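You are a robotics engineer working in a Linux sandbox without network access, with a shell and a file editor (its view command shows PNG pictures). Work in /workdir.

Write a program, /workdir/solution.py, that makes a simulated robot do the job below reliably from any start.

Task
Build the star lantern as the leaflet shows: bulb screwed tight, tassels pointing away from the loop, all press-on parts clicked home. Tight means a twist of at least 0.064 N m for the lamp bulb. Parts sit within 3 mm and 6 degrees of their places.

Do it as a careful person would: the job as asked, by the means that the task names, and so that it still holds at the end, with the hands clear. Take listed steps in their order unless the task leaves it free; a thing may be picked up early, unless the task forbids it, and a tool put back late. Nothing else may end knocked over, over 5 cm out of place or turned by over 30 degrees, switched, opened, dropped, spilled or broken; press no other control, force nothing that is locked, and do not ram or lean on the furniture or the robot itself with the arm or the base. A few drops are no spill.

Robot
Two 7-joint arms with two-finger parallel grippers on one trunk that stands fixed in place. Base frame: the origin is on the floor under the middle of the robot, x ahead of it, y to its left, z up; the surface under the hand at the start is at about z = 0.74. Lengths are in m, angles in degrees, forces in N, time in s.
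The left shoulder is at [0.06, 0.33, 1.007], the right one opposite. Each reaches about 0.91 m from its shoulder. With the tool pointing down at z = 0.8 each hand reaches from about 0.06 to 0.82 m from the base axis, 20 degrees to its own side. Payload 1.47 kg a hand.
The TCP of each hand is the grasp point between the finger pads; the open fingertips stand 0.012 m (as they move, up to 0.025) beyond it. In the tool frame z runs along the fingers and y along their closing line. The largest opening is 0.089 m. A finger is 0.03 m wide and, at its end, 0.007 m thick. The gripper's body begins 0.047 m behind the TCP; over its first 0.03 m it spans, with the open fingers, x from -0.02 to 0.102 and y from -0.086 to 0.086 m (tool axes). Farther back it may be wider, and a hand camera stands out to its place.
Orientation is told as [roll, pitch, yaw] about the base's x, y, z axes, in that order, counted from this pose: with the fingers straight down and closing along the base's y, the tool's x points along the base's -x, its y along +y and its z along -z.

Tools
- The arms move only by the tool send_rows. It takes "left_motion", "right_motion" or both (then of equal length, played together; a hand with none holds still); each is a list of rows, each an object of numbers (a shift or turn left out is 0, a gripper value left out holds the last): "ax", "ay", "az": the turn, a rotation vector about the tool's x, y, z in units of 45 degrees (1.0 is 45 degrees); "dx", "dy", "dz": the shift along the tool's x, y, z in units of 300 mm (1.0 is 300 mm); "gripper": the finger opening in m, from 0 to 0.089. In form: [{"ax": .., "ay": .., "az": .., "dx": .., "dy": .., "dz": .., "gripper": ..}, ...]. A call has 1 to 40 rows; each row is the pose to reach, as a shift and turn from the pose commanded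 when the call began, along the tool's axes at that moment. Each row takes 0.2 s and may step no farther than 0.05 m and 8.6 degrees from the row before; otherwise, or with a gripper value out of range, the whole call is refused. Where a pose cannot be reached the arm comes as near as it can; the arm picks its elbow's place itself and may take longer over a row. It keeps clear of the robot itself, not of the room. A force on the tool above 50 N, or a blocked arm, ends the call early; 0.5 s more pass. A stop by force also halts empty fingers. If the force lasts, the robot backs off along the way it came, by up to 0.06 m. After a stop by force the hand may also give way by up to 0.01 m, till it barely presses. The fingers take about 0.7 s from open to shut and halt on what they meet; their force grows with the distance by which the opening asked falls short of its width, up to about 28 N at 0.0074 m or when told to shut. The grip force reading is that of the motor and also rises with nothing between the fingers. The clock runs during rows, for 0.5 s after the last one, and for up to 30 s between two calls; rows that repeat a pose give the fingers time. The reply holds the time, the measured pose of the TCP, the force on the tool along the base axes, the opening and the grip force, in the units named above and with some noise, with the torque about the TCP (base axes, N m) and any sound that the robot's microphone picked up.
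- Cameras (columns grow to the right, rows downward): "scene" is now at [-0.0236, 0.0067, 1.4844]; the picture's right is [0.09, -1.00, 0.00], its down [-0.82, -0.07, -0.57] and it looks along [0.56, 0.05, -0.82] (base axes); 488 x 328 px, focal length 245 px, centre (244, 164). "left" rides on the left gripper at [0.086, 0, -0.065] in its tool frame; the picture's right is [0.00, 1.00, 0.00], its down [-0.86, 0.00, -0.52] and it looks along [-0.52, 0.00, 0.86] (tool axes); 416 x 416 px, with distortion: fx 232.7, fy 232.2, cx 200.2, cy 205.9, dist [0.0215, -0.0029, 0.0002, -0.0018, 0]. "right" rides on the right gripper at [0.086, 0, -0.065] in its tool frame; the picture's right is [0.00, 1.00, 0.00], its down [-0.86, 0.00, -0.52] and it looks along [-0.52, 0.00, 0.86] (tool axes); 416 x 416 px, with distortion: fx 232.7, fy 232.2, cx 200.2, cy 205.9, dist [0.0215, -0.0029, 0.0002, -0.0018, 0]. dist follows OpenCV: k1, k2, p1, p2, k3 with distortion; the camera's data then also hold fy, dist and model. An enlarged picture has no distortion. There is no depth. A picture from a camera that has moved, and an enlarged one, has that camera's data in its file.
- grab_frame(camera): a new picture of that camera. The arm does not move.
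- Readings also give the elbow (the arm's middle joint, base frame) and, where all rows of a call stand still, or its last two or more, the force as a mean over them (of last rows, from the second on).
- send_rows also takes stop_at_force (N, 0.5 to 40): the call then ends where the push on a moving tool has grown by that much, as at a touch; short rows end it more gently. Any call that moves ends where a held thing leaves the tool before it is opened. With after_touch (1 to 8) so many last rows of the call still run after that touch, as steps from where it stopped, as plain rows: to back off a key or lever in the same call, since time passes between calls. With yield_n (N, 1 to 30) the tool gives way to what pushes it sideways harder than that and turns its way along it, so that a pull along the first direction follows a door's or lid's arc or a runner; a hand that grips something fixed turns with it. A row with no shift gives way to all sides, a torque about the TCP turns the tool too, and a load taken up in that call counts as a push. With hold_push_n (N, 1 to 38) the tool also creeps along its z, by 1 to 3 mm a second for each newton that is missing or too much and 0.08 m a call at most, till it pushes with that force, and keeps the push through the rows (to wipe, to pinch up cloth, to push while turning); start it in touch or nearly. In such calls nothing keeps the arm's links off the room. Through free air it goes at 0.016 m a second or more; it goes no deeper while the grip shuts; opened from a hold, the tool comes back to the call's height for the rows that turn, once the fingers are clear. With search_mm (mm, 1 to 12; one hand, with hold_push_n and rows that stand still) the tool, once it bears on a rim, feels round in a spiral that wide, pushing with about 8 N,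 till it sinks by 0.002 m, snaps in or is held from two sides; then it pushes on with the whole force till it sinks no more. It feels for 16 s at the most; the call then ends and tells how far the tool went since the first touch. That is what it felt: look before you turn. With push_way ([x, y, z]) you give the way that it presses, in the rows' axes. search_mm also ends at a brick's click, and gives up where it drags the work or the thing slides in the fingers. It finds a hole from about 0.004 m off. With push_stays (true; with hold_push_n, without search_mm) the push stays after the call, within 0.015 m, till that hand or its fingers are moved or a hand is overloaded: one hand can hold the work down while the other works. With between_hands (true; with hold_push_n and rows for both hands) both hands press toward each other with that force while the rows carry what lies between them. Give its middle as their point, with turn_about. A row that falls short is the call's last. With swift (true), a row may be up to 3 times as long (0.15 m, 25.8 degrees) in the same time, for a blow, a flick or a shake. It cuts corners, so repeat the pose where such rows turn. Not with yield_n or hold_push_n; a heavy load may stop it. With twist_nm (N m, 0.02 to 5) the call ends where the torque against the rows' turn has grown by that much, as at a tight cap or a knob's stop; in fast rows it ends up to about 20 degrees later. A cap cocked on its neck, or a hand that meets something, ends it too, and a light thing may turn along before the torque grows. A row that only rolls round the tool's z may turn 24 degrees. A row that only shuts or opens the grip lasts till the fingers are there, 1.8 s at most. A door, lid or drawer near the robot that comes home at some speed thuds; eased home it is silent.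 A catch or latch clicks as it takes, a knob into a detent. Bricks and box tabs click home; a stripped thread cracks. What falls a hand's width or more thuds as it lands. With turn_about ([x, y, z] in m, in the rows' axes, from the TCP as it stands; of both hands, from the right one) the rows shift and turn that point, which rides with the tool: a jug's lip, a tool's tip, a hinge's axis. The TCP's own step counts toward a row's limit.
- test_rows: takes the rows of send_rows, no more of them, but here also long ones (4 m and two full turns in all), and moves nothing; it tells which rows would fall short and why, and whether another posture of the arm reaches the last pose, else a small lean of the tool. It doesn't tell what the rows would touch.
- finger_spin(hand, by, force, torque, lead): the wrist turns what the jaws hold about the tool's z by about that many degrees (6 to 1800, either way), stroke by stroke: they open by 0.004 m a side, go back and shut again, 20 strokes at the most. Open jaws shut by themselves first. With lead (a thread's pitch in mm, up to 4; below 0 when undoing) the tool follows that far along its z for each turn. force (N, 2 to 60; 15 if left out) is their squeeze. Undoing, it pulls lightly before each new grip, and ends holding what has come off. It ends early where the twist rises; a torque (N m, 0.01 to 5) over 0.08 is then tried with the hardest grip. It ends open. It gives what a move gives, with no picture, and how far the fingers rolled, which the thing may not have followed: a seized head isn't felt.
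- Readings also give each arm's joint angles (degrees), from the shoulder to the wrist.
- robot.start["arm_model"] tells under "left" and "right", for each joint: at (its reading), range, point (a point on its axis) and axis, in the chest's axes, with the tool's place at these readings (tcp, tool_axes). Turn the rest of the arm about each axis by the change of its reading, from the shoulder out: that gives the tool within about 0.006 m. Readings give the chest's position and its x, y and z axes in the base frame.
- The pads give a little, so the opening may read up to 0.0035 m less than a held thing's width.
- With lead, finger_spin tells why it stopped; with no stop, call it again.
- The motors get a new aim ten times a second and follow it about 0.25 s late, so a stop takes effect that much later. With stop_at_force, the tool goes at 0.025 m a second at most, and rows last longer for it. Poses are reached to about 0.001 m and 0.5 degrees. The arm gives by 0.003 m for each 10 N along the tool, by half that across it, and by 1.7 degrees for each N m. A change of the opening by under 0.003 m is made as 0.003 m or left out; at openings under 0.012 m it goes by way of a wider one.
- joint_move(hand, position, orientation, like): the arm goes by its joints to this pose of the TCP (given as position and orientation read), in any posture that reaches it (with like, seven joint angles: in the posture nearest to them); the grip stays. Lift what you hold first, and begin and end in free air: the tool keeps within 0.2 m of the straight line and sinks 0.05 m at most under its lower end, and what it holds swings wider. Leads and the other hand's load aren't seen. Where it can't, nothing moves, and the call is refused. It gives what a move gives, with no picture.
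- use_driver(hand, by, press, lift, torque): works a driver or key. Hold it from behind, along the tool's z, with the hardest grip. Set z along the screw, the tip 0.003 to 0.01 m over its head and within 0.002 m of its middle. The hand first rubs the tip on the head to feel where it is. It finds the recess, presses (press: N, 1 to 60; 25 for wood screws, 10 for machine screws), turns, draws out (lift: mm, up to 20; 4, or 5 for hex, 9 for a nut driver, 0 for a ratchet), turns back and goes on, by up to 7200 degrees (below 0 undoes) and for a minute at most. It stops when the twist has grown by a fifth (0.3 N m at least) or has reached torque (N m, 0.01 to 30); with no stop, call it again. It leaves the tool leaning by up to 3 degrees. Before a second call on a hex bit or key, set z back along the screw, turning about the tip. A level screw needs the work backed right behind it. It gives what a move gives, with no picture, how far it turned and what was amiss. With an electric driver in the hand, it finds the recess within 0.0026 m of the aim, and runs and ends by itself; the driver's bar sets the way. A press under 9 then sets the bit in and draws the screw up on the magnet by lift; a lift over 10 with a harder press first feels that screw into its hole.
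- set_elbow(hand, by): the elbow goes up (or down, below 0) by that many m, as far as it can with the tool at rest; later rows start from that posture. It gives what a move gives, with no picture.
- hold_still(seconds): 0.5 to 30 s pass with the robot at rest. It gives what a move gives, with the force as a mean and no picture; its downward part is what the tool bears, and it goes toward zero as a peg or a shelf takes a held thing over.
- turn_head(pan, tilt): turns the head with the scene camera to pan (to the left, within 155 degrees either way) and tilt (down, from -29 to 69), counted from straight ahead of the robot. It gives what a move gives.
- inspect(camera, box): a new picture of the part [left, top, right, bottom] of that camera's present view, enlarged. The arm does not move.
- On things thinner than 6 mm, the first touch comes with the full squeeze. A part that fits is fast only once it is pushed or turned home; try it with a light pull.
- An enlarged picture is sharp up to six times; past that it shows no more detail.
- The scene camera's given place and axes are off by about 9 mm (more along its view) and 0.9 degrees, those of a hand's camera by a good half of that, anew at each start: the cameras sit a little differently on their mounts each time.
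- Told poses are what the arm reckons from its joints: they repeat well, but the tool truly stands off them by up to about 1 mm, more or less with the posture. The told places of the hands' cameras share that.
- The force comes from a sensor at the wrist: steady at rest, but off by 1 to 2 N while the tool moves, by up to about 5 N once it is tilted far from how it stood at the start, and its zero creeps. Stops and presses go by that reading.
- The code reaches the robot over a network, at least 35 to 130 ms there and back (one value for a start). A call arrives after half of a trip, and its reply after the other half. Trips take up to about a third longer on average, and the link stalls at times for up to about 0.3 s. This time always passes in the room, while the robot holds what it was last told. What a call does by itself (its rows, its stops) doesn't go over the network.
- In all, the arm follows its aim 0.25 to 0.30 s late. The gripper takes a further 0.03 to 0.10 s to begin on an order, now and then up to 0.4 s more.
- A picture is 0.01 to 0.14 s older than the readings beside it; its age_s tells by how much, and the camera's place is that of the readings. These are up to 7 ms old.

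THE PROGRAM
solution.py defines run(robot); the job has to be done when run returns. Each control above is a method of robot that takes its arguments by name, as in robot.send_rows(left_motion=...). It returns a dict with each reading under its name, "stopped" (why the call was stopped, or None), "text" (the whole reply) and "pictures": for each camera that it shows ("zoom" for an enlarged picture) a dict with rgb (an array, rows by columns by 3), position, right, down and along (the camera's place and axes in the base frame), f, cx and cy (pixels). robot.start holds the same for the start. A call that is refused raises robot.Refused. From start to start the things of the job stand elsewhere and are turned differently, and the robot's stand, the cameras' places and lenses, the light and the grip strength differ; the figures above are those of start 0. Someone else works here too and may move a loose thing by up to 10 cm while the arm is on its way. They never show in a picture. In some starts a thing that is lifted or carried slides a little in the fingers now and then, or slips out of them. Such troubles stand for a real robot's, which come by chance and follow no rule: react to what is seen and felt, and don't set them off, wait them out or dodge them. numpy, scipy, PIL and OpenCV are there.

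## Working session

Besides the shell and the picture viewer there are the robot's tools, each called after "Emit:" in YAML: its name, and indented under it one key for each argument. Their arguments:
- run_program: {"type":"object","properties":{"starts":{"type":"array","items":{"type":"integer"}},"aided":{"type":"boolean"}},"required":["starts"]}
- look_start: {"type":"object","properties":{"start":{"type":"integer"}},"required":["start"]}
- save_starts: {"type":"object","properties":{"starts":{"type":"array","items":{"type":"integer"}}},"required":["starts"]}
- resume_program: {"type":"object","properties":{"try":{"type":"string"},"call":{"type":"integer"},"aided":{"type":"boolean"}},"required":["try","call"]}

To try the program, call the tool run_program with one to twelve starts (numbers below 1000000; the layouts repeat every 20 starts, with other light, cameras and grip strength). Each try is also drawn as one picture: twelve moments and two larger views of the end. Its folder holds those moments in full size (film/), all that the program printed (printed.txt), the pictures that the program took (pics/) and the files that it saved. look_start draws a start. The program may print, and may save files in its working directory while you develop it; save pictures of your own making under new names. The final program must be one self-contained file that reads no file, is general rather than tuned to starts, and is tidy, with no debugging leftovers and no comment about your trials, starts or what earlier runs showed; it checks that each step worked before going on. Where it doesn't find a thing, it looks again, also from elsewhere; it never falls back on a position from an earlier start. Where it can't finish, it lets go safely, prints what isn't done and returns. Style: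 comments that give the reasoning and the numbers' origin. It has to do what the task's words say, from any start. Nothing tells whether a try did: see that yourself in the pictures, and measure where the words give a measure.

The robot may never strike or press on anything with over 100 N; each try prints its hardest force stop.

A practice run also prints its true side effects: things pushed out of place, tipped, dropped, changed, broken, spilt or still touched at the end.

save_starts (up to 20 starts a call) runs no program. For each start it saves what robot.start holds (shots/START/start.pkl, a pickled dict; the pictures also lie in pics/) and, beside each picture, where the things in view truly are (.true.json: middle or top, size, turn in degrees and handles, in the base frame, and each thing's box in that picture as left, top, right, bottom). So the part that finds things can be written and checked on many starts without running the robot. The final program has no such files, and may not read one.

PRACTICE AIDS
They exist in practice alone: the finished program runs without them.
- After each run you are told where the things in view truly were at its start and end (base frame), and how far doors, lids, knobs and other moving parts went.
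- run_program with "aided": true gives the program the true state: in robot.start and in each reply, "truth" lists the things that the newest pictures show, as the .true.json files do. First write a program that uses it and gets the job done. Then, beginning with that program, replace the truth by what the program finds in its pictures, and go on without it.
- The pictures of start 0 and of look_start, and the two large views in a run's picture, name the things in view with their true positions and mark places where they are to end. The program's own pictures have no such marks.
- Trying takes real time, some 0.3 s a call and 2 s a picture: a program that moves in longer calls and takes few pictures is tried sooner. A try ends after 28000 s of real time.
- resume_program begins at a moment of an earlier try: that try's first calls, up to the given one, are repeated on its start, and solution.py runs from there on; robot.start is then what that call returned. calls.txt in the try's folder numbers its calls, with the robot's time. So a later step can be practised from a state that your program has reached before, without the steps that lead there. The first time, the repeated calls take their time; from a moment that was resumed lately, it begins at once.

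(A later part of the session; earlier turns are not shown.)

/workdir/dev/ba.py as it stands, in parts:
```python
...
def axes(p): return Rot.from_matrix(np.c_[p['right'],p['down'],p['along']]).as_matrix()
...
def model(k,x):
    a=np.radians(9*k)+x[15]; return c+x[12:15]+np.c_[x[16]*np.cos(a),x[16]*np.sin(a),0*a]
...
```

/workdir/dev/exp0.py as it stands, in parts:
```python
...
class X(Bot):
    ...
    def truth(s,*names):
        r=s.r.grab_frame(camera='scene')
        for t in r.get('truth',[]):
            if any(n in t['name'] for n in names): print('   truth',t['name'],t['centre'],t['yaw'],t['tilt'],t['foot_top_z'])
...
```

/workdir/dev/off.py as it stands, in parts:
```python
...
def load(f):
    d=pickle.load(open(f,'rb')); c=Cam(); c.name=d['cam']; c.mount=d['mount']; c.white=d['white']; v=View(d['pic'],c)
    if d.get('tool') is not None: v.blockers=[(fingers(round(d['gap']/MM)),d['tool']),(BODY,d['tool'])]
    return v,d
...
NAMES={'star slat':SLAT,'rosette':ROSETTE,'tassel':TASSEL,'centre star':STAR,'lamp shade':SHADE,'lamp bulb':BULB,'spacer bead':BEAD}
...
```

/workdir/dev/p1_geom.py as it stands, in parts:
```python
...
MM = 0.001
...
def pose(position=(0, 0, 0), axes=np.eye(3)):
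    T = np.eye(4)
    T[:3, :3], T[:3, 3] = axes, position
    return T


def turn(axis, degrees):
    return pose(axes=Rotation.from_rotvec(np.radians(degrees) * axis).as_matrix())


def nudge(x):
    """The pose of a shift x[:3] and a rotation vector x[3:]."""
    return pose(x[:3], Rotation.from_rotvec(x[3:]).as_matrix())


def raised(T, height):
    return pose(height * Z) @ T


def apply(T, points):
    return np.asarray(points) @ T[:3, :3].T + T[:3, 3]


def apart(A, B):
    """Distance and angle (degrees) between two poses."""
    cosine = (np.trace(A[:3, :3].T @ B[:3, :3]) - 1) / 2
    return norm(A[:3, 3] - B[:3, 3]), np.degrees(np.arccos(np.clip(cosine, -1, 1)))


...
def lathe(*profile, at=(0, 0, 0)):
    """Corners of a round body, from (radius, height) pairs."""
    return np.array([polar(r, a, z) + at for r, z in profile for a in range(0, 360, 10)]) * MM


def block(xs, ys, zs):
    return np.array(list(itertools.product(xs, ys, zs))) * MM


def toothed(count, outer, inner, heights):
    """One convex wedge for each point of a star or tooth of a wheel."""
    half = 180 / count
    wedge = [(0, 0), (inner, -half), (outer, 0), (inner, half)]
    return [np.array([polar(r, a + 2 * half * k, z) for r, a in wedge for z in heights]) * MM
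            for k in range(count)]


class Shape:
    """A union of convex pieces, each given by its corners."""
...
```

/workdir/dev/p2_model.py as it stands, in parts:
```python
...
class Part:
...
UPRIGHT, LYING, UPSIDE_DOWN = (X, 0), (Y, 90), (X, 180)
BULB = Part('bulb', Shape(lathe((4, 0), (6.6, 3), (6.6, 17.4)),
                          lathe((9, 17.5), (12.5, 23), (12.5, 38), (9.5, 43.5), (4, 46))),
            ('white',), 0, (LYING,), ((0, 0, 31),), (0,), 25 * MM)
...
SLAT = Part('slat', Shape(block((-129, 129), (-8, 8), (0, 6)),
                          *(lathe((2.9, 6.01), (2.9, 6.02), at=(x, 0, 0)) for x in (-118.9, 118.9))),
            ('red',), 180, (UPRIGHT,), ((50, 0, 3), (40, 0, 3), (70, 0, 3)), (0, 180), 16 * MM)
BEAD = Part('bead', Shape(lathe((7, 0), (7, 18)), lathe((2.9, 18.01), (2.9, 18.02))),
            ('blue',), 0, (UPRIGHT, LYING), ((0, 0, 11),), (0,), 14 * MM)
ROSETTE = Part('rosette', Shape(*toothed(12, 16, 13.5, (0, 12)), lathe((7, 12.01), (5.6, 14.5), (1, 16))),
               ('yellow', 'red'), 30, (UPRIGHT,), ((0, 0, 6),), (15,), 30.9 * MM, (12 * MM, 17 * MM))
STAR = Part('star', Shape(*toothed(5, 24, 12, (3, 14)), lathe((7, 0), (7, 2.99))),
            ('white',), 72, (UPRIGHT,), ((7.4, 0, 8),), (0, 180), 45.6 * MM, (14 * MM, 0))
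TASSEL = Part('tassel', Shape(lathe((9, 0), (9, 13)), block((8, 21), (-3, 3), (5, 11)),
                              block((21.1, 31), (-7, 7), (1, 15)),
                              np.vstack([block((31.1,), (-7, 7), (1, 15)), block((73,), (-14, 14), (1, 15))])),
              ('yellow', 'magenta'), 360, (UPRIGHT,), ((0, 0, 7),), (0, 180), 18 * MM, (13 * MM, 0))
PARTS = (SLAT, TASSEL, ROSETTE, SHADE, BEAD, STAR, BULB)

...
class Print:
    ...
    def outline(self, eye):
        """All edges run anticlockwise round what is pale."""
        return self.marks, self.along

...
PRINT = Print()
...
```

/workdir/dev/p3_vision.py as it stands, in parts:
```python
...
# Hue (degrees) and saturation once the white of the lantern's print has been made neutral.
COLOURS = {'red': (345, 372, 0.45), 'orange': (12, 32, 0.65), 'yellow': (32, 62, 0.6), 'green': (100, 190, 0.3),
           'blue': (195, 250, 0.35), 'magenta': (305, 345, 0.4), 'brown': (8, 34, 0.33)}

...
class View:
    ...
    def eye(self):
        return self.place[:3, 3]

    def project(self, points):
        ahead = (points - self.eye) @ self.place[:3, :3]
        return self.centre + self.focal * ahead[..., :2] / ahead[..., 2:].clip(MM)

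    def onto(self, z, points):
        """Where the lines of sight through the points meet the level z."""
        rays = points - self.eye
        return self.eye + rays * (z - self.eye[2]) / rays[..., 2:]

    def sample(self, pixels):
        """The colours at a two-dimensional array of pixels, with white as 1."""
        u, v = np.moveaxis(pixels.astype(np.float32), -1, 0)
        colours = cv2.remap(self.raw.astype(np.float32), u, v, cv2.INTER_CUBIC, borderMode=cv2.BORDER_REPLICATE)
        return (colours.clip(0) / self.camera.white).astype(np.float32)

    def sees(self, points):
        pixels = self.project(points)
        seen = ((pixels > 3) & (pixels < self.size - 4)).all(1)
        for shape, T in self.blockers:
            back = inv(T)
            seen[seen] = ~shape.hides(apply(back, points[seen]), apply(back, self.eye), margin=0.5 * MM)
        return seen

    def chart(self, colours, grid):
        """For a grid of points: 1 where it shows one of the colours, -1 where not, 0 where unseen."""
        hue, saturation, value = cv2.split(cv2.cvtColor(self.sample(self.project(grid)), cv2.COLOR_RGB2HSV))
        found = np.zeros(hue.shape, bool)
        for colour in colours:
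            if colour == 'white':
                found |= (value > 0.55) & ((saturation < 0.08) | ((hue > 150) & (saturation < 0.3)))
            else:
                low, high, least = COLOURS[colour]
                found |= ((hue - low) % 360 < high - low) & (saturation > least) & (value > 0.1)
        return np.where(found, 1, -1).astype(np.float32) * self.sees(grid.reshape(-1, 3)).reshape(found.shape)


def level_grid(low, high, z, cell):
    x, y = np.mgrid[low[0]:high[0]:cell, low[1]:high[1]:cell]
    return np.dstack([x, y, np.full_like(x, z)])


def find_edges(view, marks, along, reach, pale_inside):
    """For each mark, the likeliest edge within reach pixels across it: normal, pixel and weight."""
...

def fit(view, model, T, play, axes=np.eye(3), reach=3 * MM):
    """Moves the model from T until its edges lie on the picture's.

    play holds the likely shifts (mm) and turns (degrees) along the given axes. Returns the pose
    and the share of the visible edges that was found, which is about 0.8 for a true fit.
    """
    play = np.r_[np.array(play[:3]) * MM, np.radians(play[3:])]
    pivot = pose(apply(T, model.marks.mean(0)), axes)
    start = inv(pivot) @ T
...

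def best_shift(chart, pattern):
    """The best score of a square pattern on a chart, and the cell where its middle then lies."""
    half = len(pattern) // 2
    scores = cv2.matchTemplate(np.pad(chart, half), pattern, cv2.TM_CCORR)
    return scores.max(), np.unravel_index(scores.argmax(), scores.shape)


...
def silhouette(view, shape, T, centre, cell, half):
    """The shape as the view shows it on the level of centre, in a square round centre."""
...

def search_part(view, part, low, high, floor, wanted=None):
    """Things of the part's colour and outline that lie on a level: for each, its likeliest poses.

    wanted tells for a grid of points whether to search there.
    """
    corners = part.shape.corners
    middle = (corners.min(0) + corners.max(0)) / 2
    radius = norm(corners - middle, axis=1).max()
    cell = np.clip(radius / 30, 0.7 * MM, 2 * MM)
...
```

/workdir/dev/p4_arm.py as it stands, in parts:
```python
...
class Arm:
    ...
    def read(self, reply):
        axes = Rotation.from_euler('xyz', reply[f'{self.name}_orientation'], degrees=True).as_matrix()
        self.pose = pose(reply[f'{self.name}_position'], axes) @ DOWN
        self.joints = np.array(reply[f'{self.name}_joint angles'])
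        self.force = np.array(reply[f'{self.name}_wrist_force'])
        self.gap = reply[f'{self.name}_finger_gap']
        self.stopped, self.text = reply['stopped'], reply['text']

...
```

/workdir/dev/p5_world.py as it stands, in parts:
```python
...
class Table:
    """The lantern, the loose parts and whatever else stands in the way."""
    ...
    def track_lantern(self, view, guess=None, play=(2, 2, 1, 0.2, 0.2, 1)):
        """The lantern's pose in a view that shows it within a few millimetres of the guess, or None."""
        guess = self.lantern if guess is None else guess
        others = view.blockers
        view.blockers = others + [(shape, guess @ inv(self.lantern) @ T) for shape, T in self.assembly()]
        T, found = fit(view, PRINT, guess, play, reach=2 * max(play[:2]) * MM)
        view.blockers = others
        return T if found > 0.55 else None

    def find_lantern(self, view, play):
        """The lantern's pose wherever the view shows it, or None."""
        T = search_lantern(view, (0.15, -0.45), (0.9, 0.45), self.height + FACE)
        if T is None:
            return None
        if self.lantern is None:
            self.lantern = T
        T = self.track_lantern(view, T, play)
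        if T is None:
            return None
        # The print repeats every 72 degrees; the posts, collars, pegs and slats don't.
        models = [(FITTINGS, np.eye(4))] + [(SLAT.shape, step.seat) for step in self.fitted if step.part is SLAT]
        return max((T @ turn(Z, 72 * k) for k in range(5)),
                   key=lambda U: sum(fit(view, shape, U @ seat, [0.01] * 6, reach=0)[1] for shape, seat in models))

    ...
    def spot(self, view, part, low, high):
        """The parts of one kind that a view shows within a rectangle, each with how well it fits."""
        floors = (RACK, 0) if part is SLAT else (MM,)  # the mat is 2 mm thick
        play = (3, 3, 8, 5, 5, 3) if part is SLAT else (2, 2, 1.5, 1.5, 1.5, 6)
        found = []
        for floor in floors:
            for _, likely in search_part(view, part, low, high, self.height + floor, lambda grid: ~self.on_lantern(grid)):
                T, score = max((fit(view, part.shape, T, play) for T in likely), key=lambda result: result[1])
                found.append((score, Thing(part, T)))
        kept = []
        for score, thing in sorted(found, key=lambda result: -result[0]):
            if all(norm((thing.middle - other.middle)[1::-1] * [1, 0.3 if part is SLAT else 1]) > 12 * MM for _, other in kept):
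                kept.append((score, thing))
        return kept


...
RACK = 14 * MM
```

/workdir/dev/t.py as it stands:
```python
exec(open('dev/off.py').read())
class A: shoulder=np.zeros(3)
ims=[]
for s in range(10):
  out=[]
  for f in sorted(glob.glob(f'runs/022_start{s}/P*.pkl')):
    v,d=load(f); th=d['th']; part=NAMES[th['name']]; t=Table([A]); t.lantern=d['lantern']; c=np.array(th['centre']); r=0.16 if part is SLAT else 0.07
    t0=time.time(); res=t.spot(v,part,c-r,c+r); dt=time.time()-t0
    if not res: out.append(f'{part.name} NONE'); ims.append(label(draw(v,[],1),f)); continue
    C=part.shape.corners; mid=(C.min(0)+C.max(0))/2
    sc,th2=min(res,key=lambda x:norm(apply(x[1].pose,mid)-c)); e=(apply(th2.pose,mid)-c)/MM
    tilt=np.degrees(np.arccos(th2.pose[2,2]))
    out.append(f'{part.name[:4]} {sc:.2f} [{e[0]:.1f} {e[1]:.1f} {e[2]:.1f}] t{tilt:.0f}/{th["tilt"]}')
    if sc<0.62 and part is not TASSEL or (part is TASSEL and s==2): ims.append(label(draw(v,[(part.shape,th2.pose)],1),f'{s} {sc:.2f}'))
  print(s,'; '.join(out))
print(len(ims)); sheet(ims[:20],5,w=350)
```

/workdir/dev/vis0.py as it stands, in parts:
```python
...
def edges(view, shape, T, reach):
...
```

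View /workdir/pics/m.png

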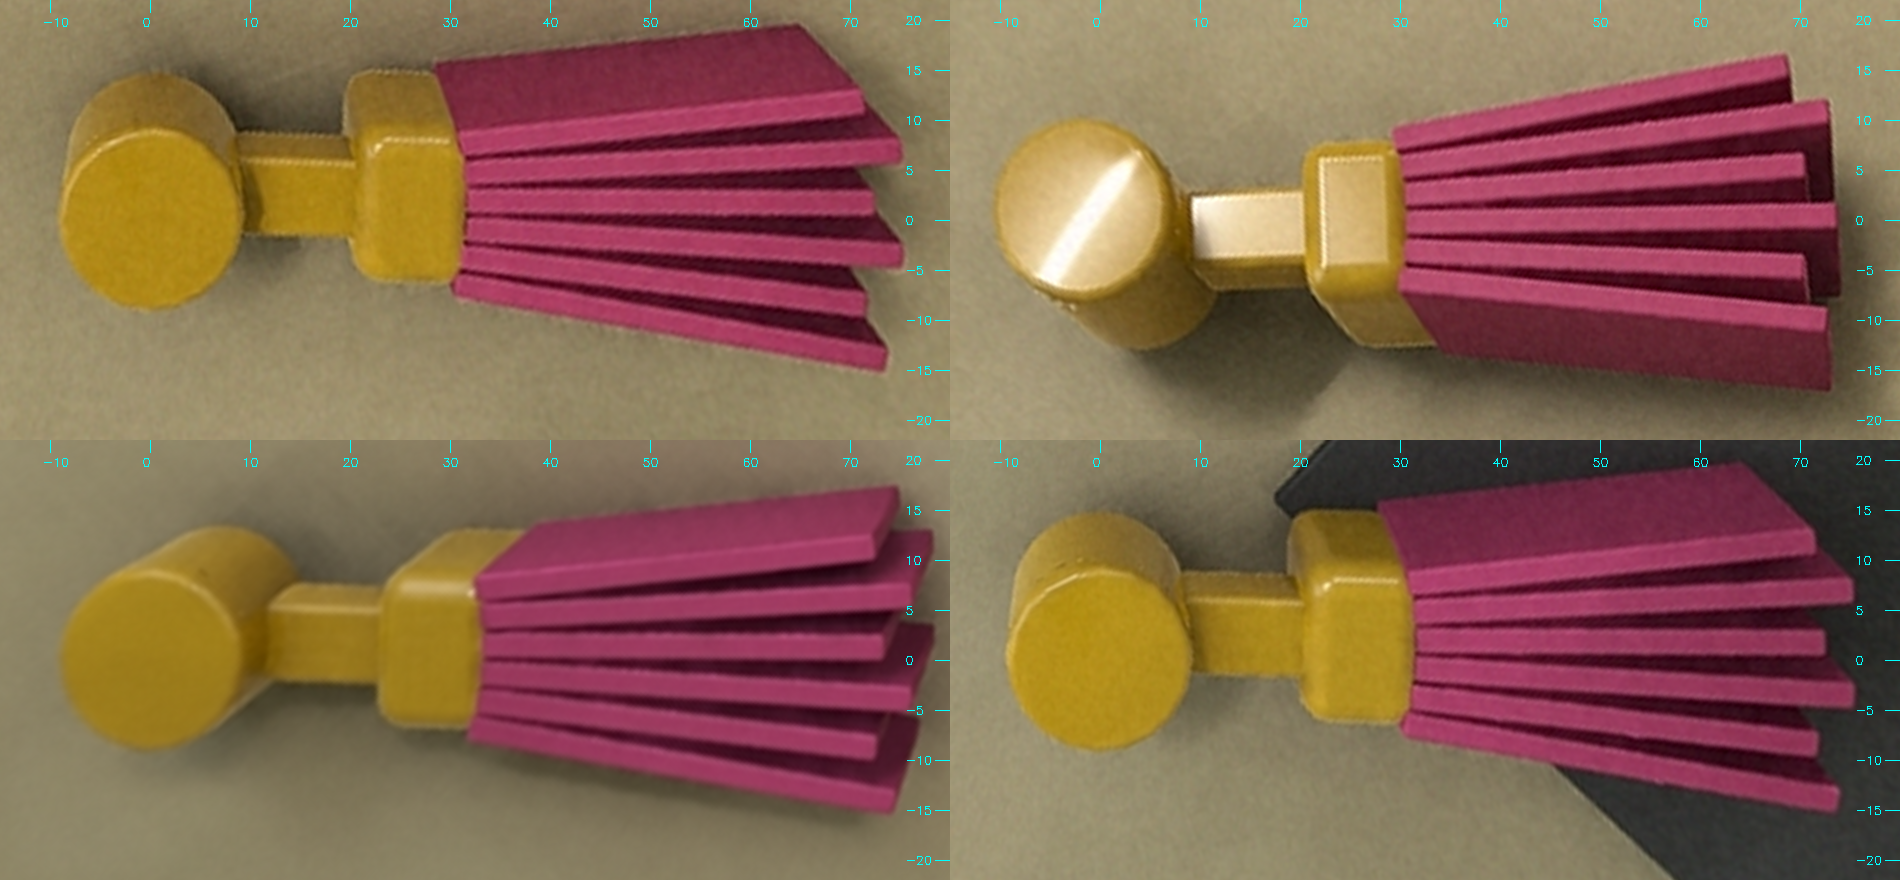

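```bash
cd /workdir && python - <<'EOF'
s=open('dev/p3_vision.py').read()
s=s.replace("""COLOURS = {'red': (345, 372, 0.45), 'orange': (12, 32, 0.65), 'yellow': (32, 62, 0.6), 'green': (100, 190, 0.3),
           'blue': (195, 250, 0.35), 'magenta': (305, 345, 0.4), 'brown': (8, 34, 0.33)}""",
"""# Each entry: the range of hues, the least saturation and the least brightness. The table's saturation
# stays under 0.25.
COLOURS = {'red': (345, 372, 0.4, 0.1), 'orange': (12, 33, 0.45, 0.45), 'yellow': (33, 62, 0.4, 0.3),
           'green': (100, 190, 0.3, 0.1), 'blue': (195, 250, 0.35, 0.1), 'magenta': (305, 345, 0.35, 0.1),
           'brown': (8, 34, 0.33, 0.1)}""")
s=s.replace("""                low, high, least = COLOURS[colour]
                found |= ((hue - low) % 360 < high - low) & (saturation > least) & (value > 0.1)
        return np.where(found, 1, -1).astype(np.float32) * self.sees(grid.reshape(-1, 3)).reshape(found.shape)
""","""                low, high, vivid, bright = COLOURS[colour]
                found |= ((hue - low) % 360 < high - low) & (saturation > vivid) & (value > bright)
        return np.where(found, 1, -1).astype(np.float32) * self.sees(grid.reshape(-1, 3)).reshape(found.shape)

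    def grain(self, grid):
        \"\"\"For a grid of points: the direction of the edges there, as cosine and sine of twice its angle.\"\"\"
        dx, dy = np.gradient(cv2.GaussianBlur(self.sample(self.project(grid)), (0, 0), 0.7), axis=(0, 1))
        doubled = np.dstack([(dy * dy - dx * dx).sum(2), (-2 * dx * dy).sum(2)])
        return cv2.GaussianBlur(doubled / ((dx * dx + dy * dy).sum(2)[..., None] + 0.03 ** 2), (0, 0), 0.7)
""")
a=s.index('def fit(view'); b=s.index('def best_shift')
s=s[:a]+'''def fit(views, model, T, play, axes=np.eye(3), reach=3 * MM):
    """Moves the model from T until its edges lie on those in the pictures.

    play holds the likely shifts (mm) and turns (degrees) along the given axes. Returns the pose
    and the share of the visible edges that was found in the worst view, about 0.8 for a true fit.
    """
    play = np.r_[np.array(play[:3]) * MM, np.radians(play[3:])]
    pivot = pose(apply(T, model.marks.mean(0)), axes)
    start = inv(pivot) @ T
    x = np.zeros(6)

    def moved(x):
        return pivot @ nudge(x * play) @ start

    def misses(x):
        T = moved(x)
        return [((view.project(apply(T, marks)) - edge) * normal).sum(1) for view, marks, normal, edge in matches]

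    for wide in (1, 2 / 3, 1 / 3, 0, 0):
        matches, weights, spans = [], [], []
        for view in views:
            pixels = 2 * max(1.5, reach * view.focal / norm(pivot[:3, 3] - view.eye) / 2) ** wide
            marks, along = model.outline(apply(inv(moved(x)), view.eye))
            seen = view.sees(apply(moved(x), marks))
            if seen.sum() < 20:
                return T, 0.0
            normal, edge, weight = find_edges(view, apply(moved(x), marks[seen]), along[seen] @ moved(x)[:3, :3].T,
                                              pixels, model is PRINT)
            matches.append((view, marks[seen], normal, edge))
            weights.append(weight)
            spans.append(np.full(len(weight), pixels))
        span = np.hstack(spans)
        slopes = (np.array([np.hstack(misses(x + 1e-3 * e)) for e in np.eye(6)]) - np.hstack(misses(x))).T / 1e-3
        for _ in range(4):
            miss = np.hstack(misses(x))
            w = np.hstack(weights) / (1 + (miss / (0.25 * span)) ** 2) ** 2 / (0.5 * span) ** 2
            x = x - np.linalg.solve(slopes.T @ (slopes * w[:, None]) + np.eye(6), slopes.T @ (w * miss) + x)
    return moved(x), min(np.mean(weight * np.exp(-(miss / 1.2) ** 2)) for weight, miss in zip(weights, misses(x)))


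'''+s[b:]
s=s.replace("""    half = len(pattern) // 2
    scores = cv2.matchTemplate(np.pad(chart, half), pattern, cv2.TM_CCORR)""","""    half = len(pattern) // 2
    scores = cv2.matchTemplate(cv2.copyMakeBorder(chart, *[half] * 4, cv2.BORDER_CONSTANT), pattern, cv2.TM_CCORR)""")
a=s.index('def search_part')
s=s[:a]+'''def likeness(view, shape, T, centre, cell, half):
    """A pattern that scores up to 1 for the shape's colour and up to 1 for the grain of its edges."""
    inside = silhouette(view, shape, T, centre, cell, half)
    colour = 2.0 * inside - cv2.dilate(inside, np.ones((7, 7)))
    marks, along = shape.outline(apply(inv(T), view.eye))
    spots, ahead = (view.onto(centre[2], apply(T, points)) for points in (marks, marks + MM * along))
    way = (ahead - spots) @ [1, 1j, 0]
    length = np.abs(way) + 1e-9
    grain = np.zeros(inside.shape, complex)
    cells = ((spots - centre)[:, :2] / cell + half).round().astype(int).clip(0, 2 * half)
    np.add.at(grain, tuple(cells.T), way ** 2 / length / length.sum())
    return np.dstack([colour / np.abs(colour).sum(), grain.real, grain.imag]).astype(np.float32)


def search_part(view, part, low, high, floor, wanted):
    """Things of the part's colour and outline that lie on a level: for each, its likeliest poses.

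    wanted tells for a grid of points whether to search there.
    """
    corners = part.shape.corners
    middle = (corners.min(0) + corners.max(0)) / 2
    radius = norm(corners - middle, axis=1).max()
    cell = np.clip(radius / 30, 0.7 * MM, 2 * MM)
    half = int(1.3 * radius / cell) + 4
    rests = [turn(*rest) @ pose(-middle) for rest in part.rests]
    rests = [raised(T, floor - apply(T, corners)[:, 2].min()) for T in rests]
    grid = level_grid(low, high, apply(rests[0], middle)[2], cell)
    colour = view.chart(part.colours, grid) * wanted(grid)
    chart = np.dstack([colour, view.grain(grid) * np.abs(colour)[..., None]]).astype(np.float32)
    least = 0.25 * np.prod(np.sort(np.ptp(corners, axis=0))[[0, 2]]) / cell ** 2
    untried, things = colour > 0, []
    for _ in range(12):
        _, labels, stats, _ = cv2.connectedComponentsWithStats(untried.astype(np.uint8))
        if stats[1:, 4].max(initial=0) < least:
            break
        blob = labels == stats[1:, 4].argmax() + 1
        cells, margin = np.argwhere(blob), min(half, 45)
        window = tuple(slice(max(a - margin, 0), b + margin) for a, b in zip(cells.min(0), cells.max(0)))
        centre, guesses = grid[blob].mean(0), []
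        for T in rests:
            period = (part.period or 1) if abs(T[2, 2]) > 0.9 else 360
            for angle in np.arange(0, period, min(np.degrees(4 * MM / radius), 8, period / 5) if period > 1 else 1):
                guess = pose(centre * [1, 1, 0]) @ turn(Z, angle) @ T
                score, at = best_shift(chart[window], likeness(view, part.shape, guess, centre, cell, half))
                guesses.append((score, pose(grid[window][at] - centre) @ guess))
        guesses.sort(key=lambda guess: -guess[0])
        if guesses[0][0] < 0.5:
            untried &= ~blob
            continue
        likely = []
        for score, T in guesses:
            if score > guesses[0][0] - 0.2 and len(likely) < 3 and all(apart(T, U)[1] > 25 for U in likely):
                likely.append(T)
        things.append((guesses[0][0], likely))
        size = max(colour.shape)
        taken = silhouette(view, part.shape, likely[0], grid[0, 0], cell, size)[size:, size:]
        taken = cv2.dilate(taken, np.ones((5, 5)))[:len(colour), :colour.shape[1]] > 0
        chart[taken] *= [0, 0.5, 0.5]
        chart[taken, 0] = -0.5  # what explains one thing cannot stand for another
        untried &= ~taken if (taken & blob).any() else ~blob
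    return things
'''
s=s.replace("""        chart[taken] *= [0, 0.5, 0.5]
        chart[taken, 0] = -0.5  # what explains one thing cannot stand for another
""","""        chart[taken] = 0  # what one thing explains cannot stand for another
""")
open('dev/p3_vision.py','w').write(s)
s=open('dev/p5_world.py').read()
s=s.replace("fit(view, PRINT","fit([view], PRINT").replace("fit(view, shape","fit([view], shape").replace("fit(view, part","fit([view], part")
s=s.replace("floors = (RACK, 0) if","floors = (7*MM,) if")
open('dev/p5_world.py','w').write(s)
s=open('dev/p2_model.py').read()
a=s.index("TASSEL = Part("); b=s.index("PARTS = (")
s=s[:a]+'''TASSEL = Part('tassel', Shape(lathe((9, 0), (9, 13)), block((8, 21), (-3.5, 3.5), (3, 9)),
                              block((21.1, 31), (-7, 7), (-6, 12)),
                              *(apply(pose([0.03, 0.0026 * k, 0]) @ turn(Z, 3.2 * k), block((0, length), (-1.2, 1.2), (-5, 11)))
                                for k, length in zip(np.arange(-2.5, 3), (43, 40) * 3))),
              ('yellow', 'magenta'), 360, (UPRIGHT,), ((0, 0, 7),), (0, 180), 18 * MM, (13 * MM, 0))
'''+s[b:]
open('dev/p2_model.py','w').write(s)
s=open('dev/t.py').read()
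s=s.replace("if sc<0.62 and part is not TASSEL or (part is TASSEL and s==2)","if sc<0.6")
open('dev/t.py','w').write(s)
EOF
time python dev/t.py
```

```text
0 slat 0.93 [-4.5 -0.4 -5.7] t0/0; bead 0.80 [-1.4 0.5 0.8] t0/0; rose 0.87 [-1.2 1.1 1.3] t1/0; rose 0.83 [-1.3 1.5 -0.5] t1/0; bulb 0.87 [-0.5 -0.6 2.4] t89/90; shad 0.79 [-1.5 0.2 0.4] t92/90; star 0.91 [1.7 -0.4 -1.1] t0/0; tass 0.75 [-1.8 2.0 2.3] t3/3; tass 0.74 [-0.6 1.3 0.2] t4/3; tass 0.74 [-0.8 0.9 0.5] t4/3
1 slat 0.96 [-6.6 2.0 -3.0] t1/0; slat 0.97 [1.8 0.2 -2.0] t4/5; bead 0.89 [1.3 0.4 0.2] t0/0; rose 0.86 [0.9 -0.4 1.4] t1/0; rose 0.84 [0.7 1.4 0.4] t0/0; bulb 0.75 [2.7 0.3 1.2] t90/90; shad 0.82 [2.1 0.5 -0.1] t90/90; star 0.82 [1.6 0.3 -0.9] t0/0; tass 0.74 [3.1 0.6 0.8] t2/0; tass 0.79 [0.9 1.7 2.1] t2/0; tass 0.74 [2.5 -2.6 4.1] t2/0
2 slat 0.90 [3.6 0.0 -4.8] t3/0; rose 0.94 [0.9 -0.6 1.7] t1/0; bulb 0.93 [2.1 0.5 2.1] t90/90; shad 0.80 [1.9 0.0 0.5] t91/90; star 0.88 [5.7 -0.3 -0.6] t1/0; tass 0.78 [2.8 -0.5 2.6] t2/0; tass 0.82 [0.5 0.4 1.1] t3/0; tass 0.81 [0.2 -0.2 0.8] t3/0
3 slat 0.94 [-5.2 0.5 -5.4] t0/0; slat 0.93 [-0.9 0.6 -10.0] t2/41; bead 0.89 [-0.6 0.2 0.6] t1/0; rose 0.84 [-1.4 -1.1 0.2] t0/0; rose 0.78 [-0.9 -0.3 0.1] t0/0; bulb 0.84 [0.2 -1.3 1.5] t89/90; shad 0.65 [-0.2 0.3 -0.1] t88/90; star 0.79 [-0.6 -0.3 -1.5] t1/0; tass 0.44 [-2.8 3.1 2.9] t2/0; tass 0.73 [-1.4 1.9 1.9] t1/0; tass 0.74 [-0.1 -0.9 2.5] t2/0
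4 slat 0.93 [-5.6 -0.2 -6.1] t1/0; bead 0.87 [0.2 -0.8 -0.4] t0/0; rose 0.86 [-0.1 -1.5 -0.1] t1/0; rose 0.82 [0.6 0.5 -0.9] t1/0; bulb 0.89 [1.0 -0.2 0.6] t89/90; shad 0.77 [0.4 -0.6 -1.4] t89/90; star 0.82 [4.6 1.0 -2.3] t1/0; tass 0.74 [1.2 -4.3 2.8] t1/0; tass 0.75 [2.7 0.0 1.4] t1/0; tass 0.75 [2.7 0.1 1.5] t1/0
5 slat 0.94 [-11.9 0.5 -3.0] t2/4; slat 0.91 [2.9 -0.1 -1.7] t2/0; bead 0.92 [0.5 -0.8 0.5] t0/0; rose 0.87 [0.7 -1.6 -0.0] t1/0; rose 0.88 [1.9 0.6 0.3] t1/0; bulb 0.89 [1.5 -0.1 0.9] t90/90; shad 0.82 [-4.6 -6.1 -0.0] t91/90; star 0.83 [0.9 2.3 -1.5] t1/0; tass 0.81 [2.8 0.1 1.5] t2/0; tass 0.78 [-1.5 0.3 4.1] t2/0; tass 0.75 [0.6 -3.2 2.2] t1/0
6 slat 0.94 [-9.9 0.7 -1.7] t2/4; bead 0.89 [-0.7 -0.8 0.6] t0/0; rose 0.89 [-0.5 0.0 0.9] t1/0; bulb 0.82 [0.2 -1.4 1.8] t90/90; shad 0.68 [-1.1 -0.9 0.5] t88/90; star 0.82 [3.0 2.4 -0.6] t1/0; tass 0.75 [2.3 -2.0 3.6] t1/0; tass 0.79 [0.7 -1.1 0.6] t2/0; tass 0.78 [-0.3 0.7 2.8] t2/0
7 slat 0.96 [-3.7 1.4 -2.3] t1/0; slat 0.95 [3.5 -0.6 -2.7] t3/0; bead 0.87 [0.2 1.7 0.7] t0/0; rose 0.89 [-1.2 0.3 -0.1] t0/0; rose 0.87 [-1.6 1.8 0.4] t0/0; bulb 0.81 [0.2 1.9 1.9] t91/90; star 0.87 [3.1 4.2 -1.0] t1/0; tass 0.44 [0.1 1.5 -0.0] t1/0; tass 0.76 [-0.1 3.0 2.8] t2/0; tass 0.75 [-0.9 3.4 3.7] t1/0
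8 slat 0.88 [-16.3 -0.1 -3.8] t0/5; slat 0.95 [0.5 0.5 -3.1] t2/0; bead 0.94 [1.3 1.7 0.6] t0/0; rose 0.92 [1.3 -0.1 0.4] t1/0; rose 0.91 [1.3 1.1 1.1] t1/0; shad 0.83 [2.2 0.3 0.7] t92/90; star 0.85 [3.1 4.8 -1.2] t0/0; tass 0.77 [1.0 3.0 2.7] t2/0; tass 0.50 [1.9 0.2 0.4] t1/0; tass 0.75 [2.3 -0.6 1.6] t1/0
9 slat 0.94 [-4.2 0.5 -5.9] t0/0; slat 0.47 [-2.2 -0.0 2.3] t1/90; bead 0.91 [0.1 -1.6 1.0] t0/0; rose 0.85 [0.7 -0.2 0.7] t1/0; rose 0.86 [-1.7 -1.6 0.5] t1/0; bulb 0.85 [-0.3 -1.1 1.5] t90/90; shad 0.73 [-7.6 -5.3 1.4] t89/90; tass 0.76 [0.1 -1.2 0.2] t3/0; tass 0.79 [-0.0 -1.1 0.6] t4/0; tass 0.76 [0.2 0.8 2.7] t2/0
4
real	0m57.754s
user	1m1.464s
sys	0m0.975s
```

```bash
cd /workdir && cat > dev/t2.py <<'EOF'
exec(open('dev/off.py').read())
class A: shoulder=np.zeros(3)
def data(part,maxn):
    D=[]
    for s in range(10):
        for f in sorted(glob.glob(f'runs/022_start{s}/P*.pkl')):
            v,d=load(f); th=d['th']
            if NAMES[th['name']] is not part or th['tilt']>10 and part is SLAT: continue
            t=Table([A]); t.lantern=d['lantern']; c=np.array(th['centre']); r=0.16 if part is SLAT else 0.07
            sc,x=min(t.spot(v,part,c-r,c+r),key=lambda x:norm(x[1].middle-c))
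            if sc>0.6: D.append((v,x.pose))
    return D[::max(1,len(D)//maxn)]
def opt(make,p,D,steps=(1,0.5,0.25)):
    def ev(p,upd=False):
        sh=make(**p); R=[fit([v],sh,T,(1,1,2,1.5,1.5,1),reach=1*MM) for v,T in D]
        if upd: D[:]=[(v,r[0]) for (v,_),r in zip(D,R)]
        return np.mean([r[1] for r in R])
    best=ev(p,True)
    for st in steps:
        for k in p:
            for sg in (1,-1):
                moved=False
                while True:
                    q=dict(p); q[k]+=sg*st*(0.1 if k[0]=='_' else 1); e=ev(q)
                    if e>best+0.0005: best,p,moved=e,q,True
                    else: break
                if moved: break
        best=ev(p,True); print(st,round(best,3),{k:round(v,2) for k,v in p.items()},flush=True)
which=sys.argv[1]
if which=='tassel':
    def make(h,nw,n0,n1,bx0,bx1,bw,b0,b1,s0,s1,_p,_a,_w,l1,l2):
        return Shape(lathe((9,0),(9,h)),block((8,bx0),(-nw,nw),(n0,n1)),block((bx0+.1,bx1),(-bw,bw),(b0,b1)),
          *(apply(pose([0.03,_p*MM*k,0])@turn(Z,_a*k),block((0,l),(-_w,_w),(s0,s1))) for k,l in zip(np.arange(-2.5,3),(l1,l2)*3)))
    opt(make,dict(h=13,nw=3.5,n0=3,n1=9,bx0=21,bx1=31,bw=7,b0=-6,b1=12,s0=-5,s1=11,_p=2.6,_a=3.2,_w=1.2,l1=43,l2=40),data(TASSEL,7))
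else:
    opt(lambda ri,z0:Shape(*toothed(5,24,ri,(z0,14)),lathe((7,0),(7,z0-.01))),dict(ri=12,z0=3),data(STAR,10))
    opt(lambda a,b,c,d,e,f,g,h,i,j:Shape(lathe((a,0),(b,c),(b,d-.1)),lathe((e,d),(12.5,f),(12.5,g),(h,i),(j,46))),dict(a=4,b=6.6,c=3,d=17.5,e=9,f=23,g=38,h=9.5,i=43.5,j=4),data(BULB,10))
    opt(lambda _r,h,a,b,c:Shape(*toothed(12,16,_r,(0,h)),lathe((a,h+.01),(b,14.5),(1,c))),dict(_r=13.5,h=12,a=7,b=5.6,c=16),data(ROSETTE,8))
    opt(lambda h,_r:Shape(lathe((7,0),(7,h)),lathe((_r,h+.01),(_r,h+.02))),dict(h=18,_r=2.9),data(BEAD,10))
    opt(lambda _h,_r,x,L:Shape(block((-L,L),(-8,8),(0,_h)),*(lathe((_r,_h+.01),(_r,_h+.02),at=(a,0,0)) for a in (-x,x))),dict(_h=6,_r=2.9,x=118.9,L=129),data(SLAT,10))
EOF
(OMP_NUM_THREADS=1 timeout 560 python dev/t2.py tassel > /tmp/a.txt 2>&1 &) ; OMP_NUM_THREADS=1 timeout 560 python dev/t2.py other; sleep 60; cat /tmp/a.txt
```

```text
1 0.874 {'ri': 12, 'z0': 2}
0.5 0.889 {'ri': 12, 'z0': 2.5}
0.25 0.906 {'ri': 12.25, 'z0': 2.5}
1 0.854 {'a': 4, 'b': 6.6, 'c': 3, 'd': 17.5, 'e': 9, 'f': 23, 'g': 38, 'h': 9.5, 'i': 43.5, 'j': 5}
0.5 0.863 {'a': 4, 'b': 6.6, 'c': 3, 'd': 17.5, 'e': 9, 'f': 23, 'g': 38, 'h': 10.0, 'i': 43.0, 'j': 5}
0.25 0.869 {'a': 3.75, 'b': 6.6, 'c': 3, 'd': 17.5, 'e': 9, 'f': 22.75, 'g': 38, 'h': 10.0, 'i': 43.0, 'j': 5}
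1 0.878 {'_r': 13.6, 'h': 12, 'a': 7, 'b': 5.6, 'c': 16}
0.5 0.879 {'_r': 13.65, 'h': 12, 'a': 7, 'b': 5.6, 'c': 16}
0.25 0.879 {'_r': 13.65, 'h': 12, 'a': 7, 'b': 5.6, 'c': 16}
1 0.903 {'h': 19, '_r': 2.9}
0.5 0.914 {'h': 19.5, '_r': 2.9}
0.25 0.919 {'h': 19.75, '_r': 2.9}
1 0.939 {'_h': 6.1, '_r': 2.9, 'x': 118.9, 'L': 129}
0.5 0.941 {'_h': 6.15, '_r': 2.9, 'x': 118.9, 'L': 129.5}
0.25 0.942 {'_h': 6.17, '_r': 2.9, 'x': 118.9, 'L': 129.5}
1 0.8 {'h': 13, 'nw': 3.5, 'n0': 2, 'n1': 9, 'bx0': 21, 'bx1': 31, 'bw': 7, 'b0': -5, 'b1': 11, 's0': -6, 's1': 11, '_p': 2.7, '_a': 3.1, '_w': 1.2, 'l1': 43, 'l2': 40}
0.5 0.815 {'h': 13.5, 'nw': 3.5, 'n0': 2.5, 'n1': 9, 'bx0': 21, 'bx1': 31, 'bw': 7, 'b0': -5.5, 'b1': 11, 's0': -5.5, 's1': 11, '_p': 2.75, '_a': 3.1, '_w': 1.2, 'l1': 43, 'l2': 40}
0.25 0.82 {'h': 13.25, 'nw': 3.5, 'n0': 2.5, 'n1': 9, 'bx0': 21, 'bx1': 31.25, 'bw': 7, 'b0': -5.5, 'b1': 11, 's0': -5.5, 's1': 11, '_p': 2.75, '_a': 3.12, '_w': 1.2, 'l1': 43, 'l2': 40}
```

```bash
cd /workdir && python - <<'EOF'
import pickle
seen=set()
for s in range(10):
  for th in pickle.load(open(f'runs/022_start{s}/truth.pkl','rb')):
    k=(th['name'],tuple(th['size']),tuple(th['foot_top_z']),th['tilt'])
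    if k not in seen: seen.add(k)
for k in sorted(seen): print(k)
EOF
```

```text
('centre star', (0.046, 0.043, 0.014), (0.74, 0.754), 0)
('lamp bulb', (0.025, 0.025, 0.046), (0.74, 0.765), 90)
('lamp bulb', (0.025, 0.025, 0.046), (0.742, 0.767), 90)
('lamp shade', (0.048, 0.048, 0.063), (0.74, 0.788), 90)
('lantern back', (0.292, 0.314, 0.048), (0.742, 0.789), 0)
('rosette', (0.03, 0.03, 0.016), (0.74, 0.756), 0)
('rosette', (0.03, 0.03, 0.016), (0.742, 0.758), 0)
('spacer bead', (0.014, 0.013, 0.018), (0.74, 0.758), 0)
('spacer bead', (0.014, 0.013, 0.018), (0.742, 0.76), 0)
('star slat', (0.258, 0.016, 0.006), (0.74, 0.746), 0)
('star slat', (0.258, 0.016, 0.006), (0.74, 0.756), 90)
('star slat', (0.258, 0.016, 0.006), (0.74, 0.765), 4)
('star slat', (0.258, 0.016, 0.006), (0.74, 0.769), 5)
('star slat', (0.258, 0.016, 0.006), (0.74, 0.77), 5)
('star slat', (0.258, 0.016, 0.006), (0.74, 0.771), 41)
('star slat', (0.258, 0.016, 0.006), (0.754, 0.76), 0)
('tassel', (0.028, 0.082, 0.019), (0.738, 0.762), 3)
('tassel', (0.028, 0.082, 0.019), (0.74, 0.759), 0)
('tassel', (0.028, 0.082, 0.019), (0.742, 0.761), 0)
```

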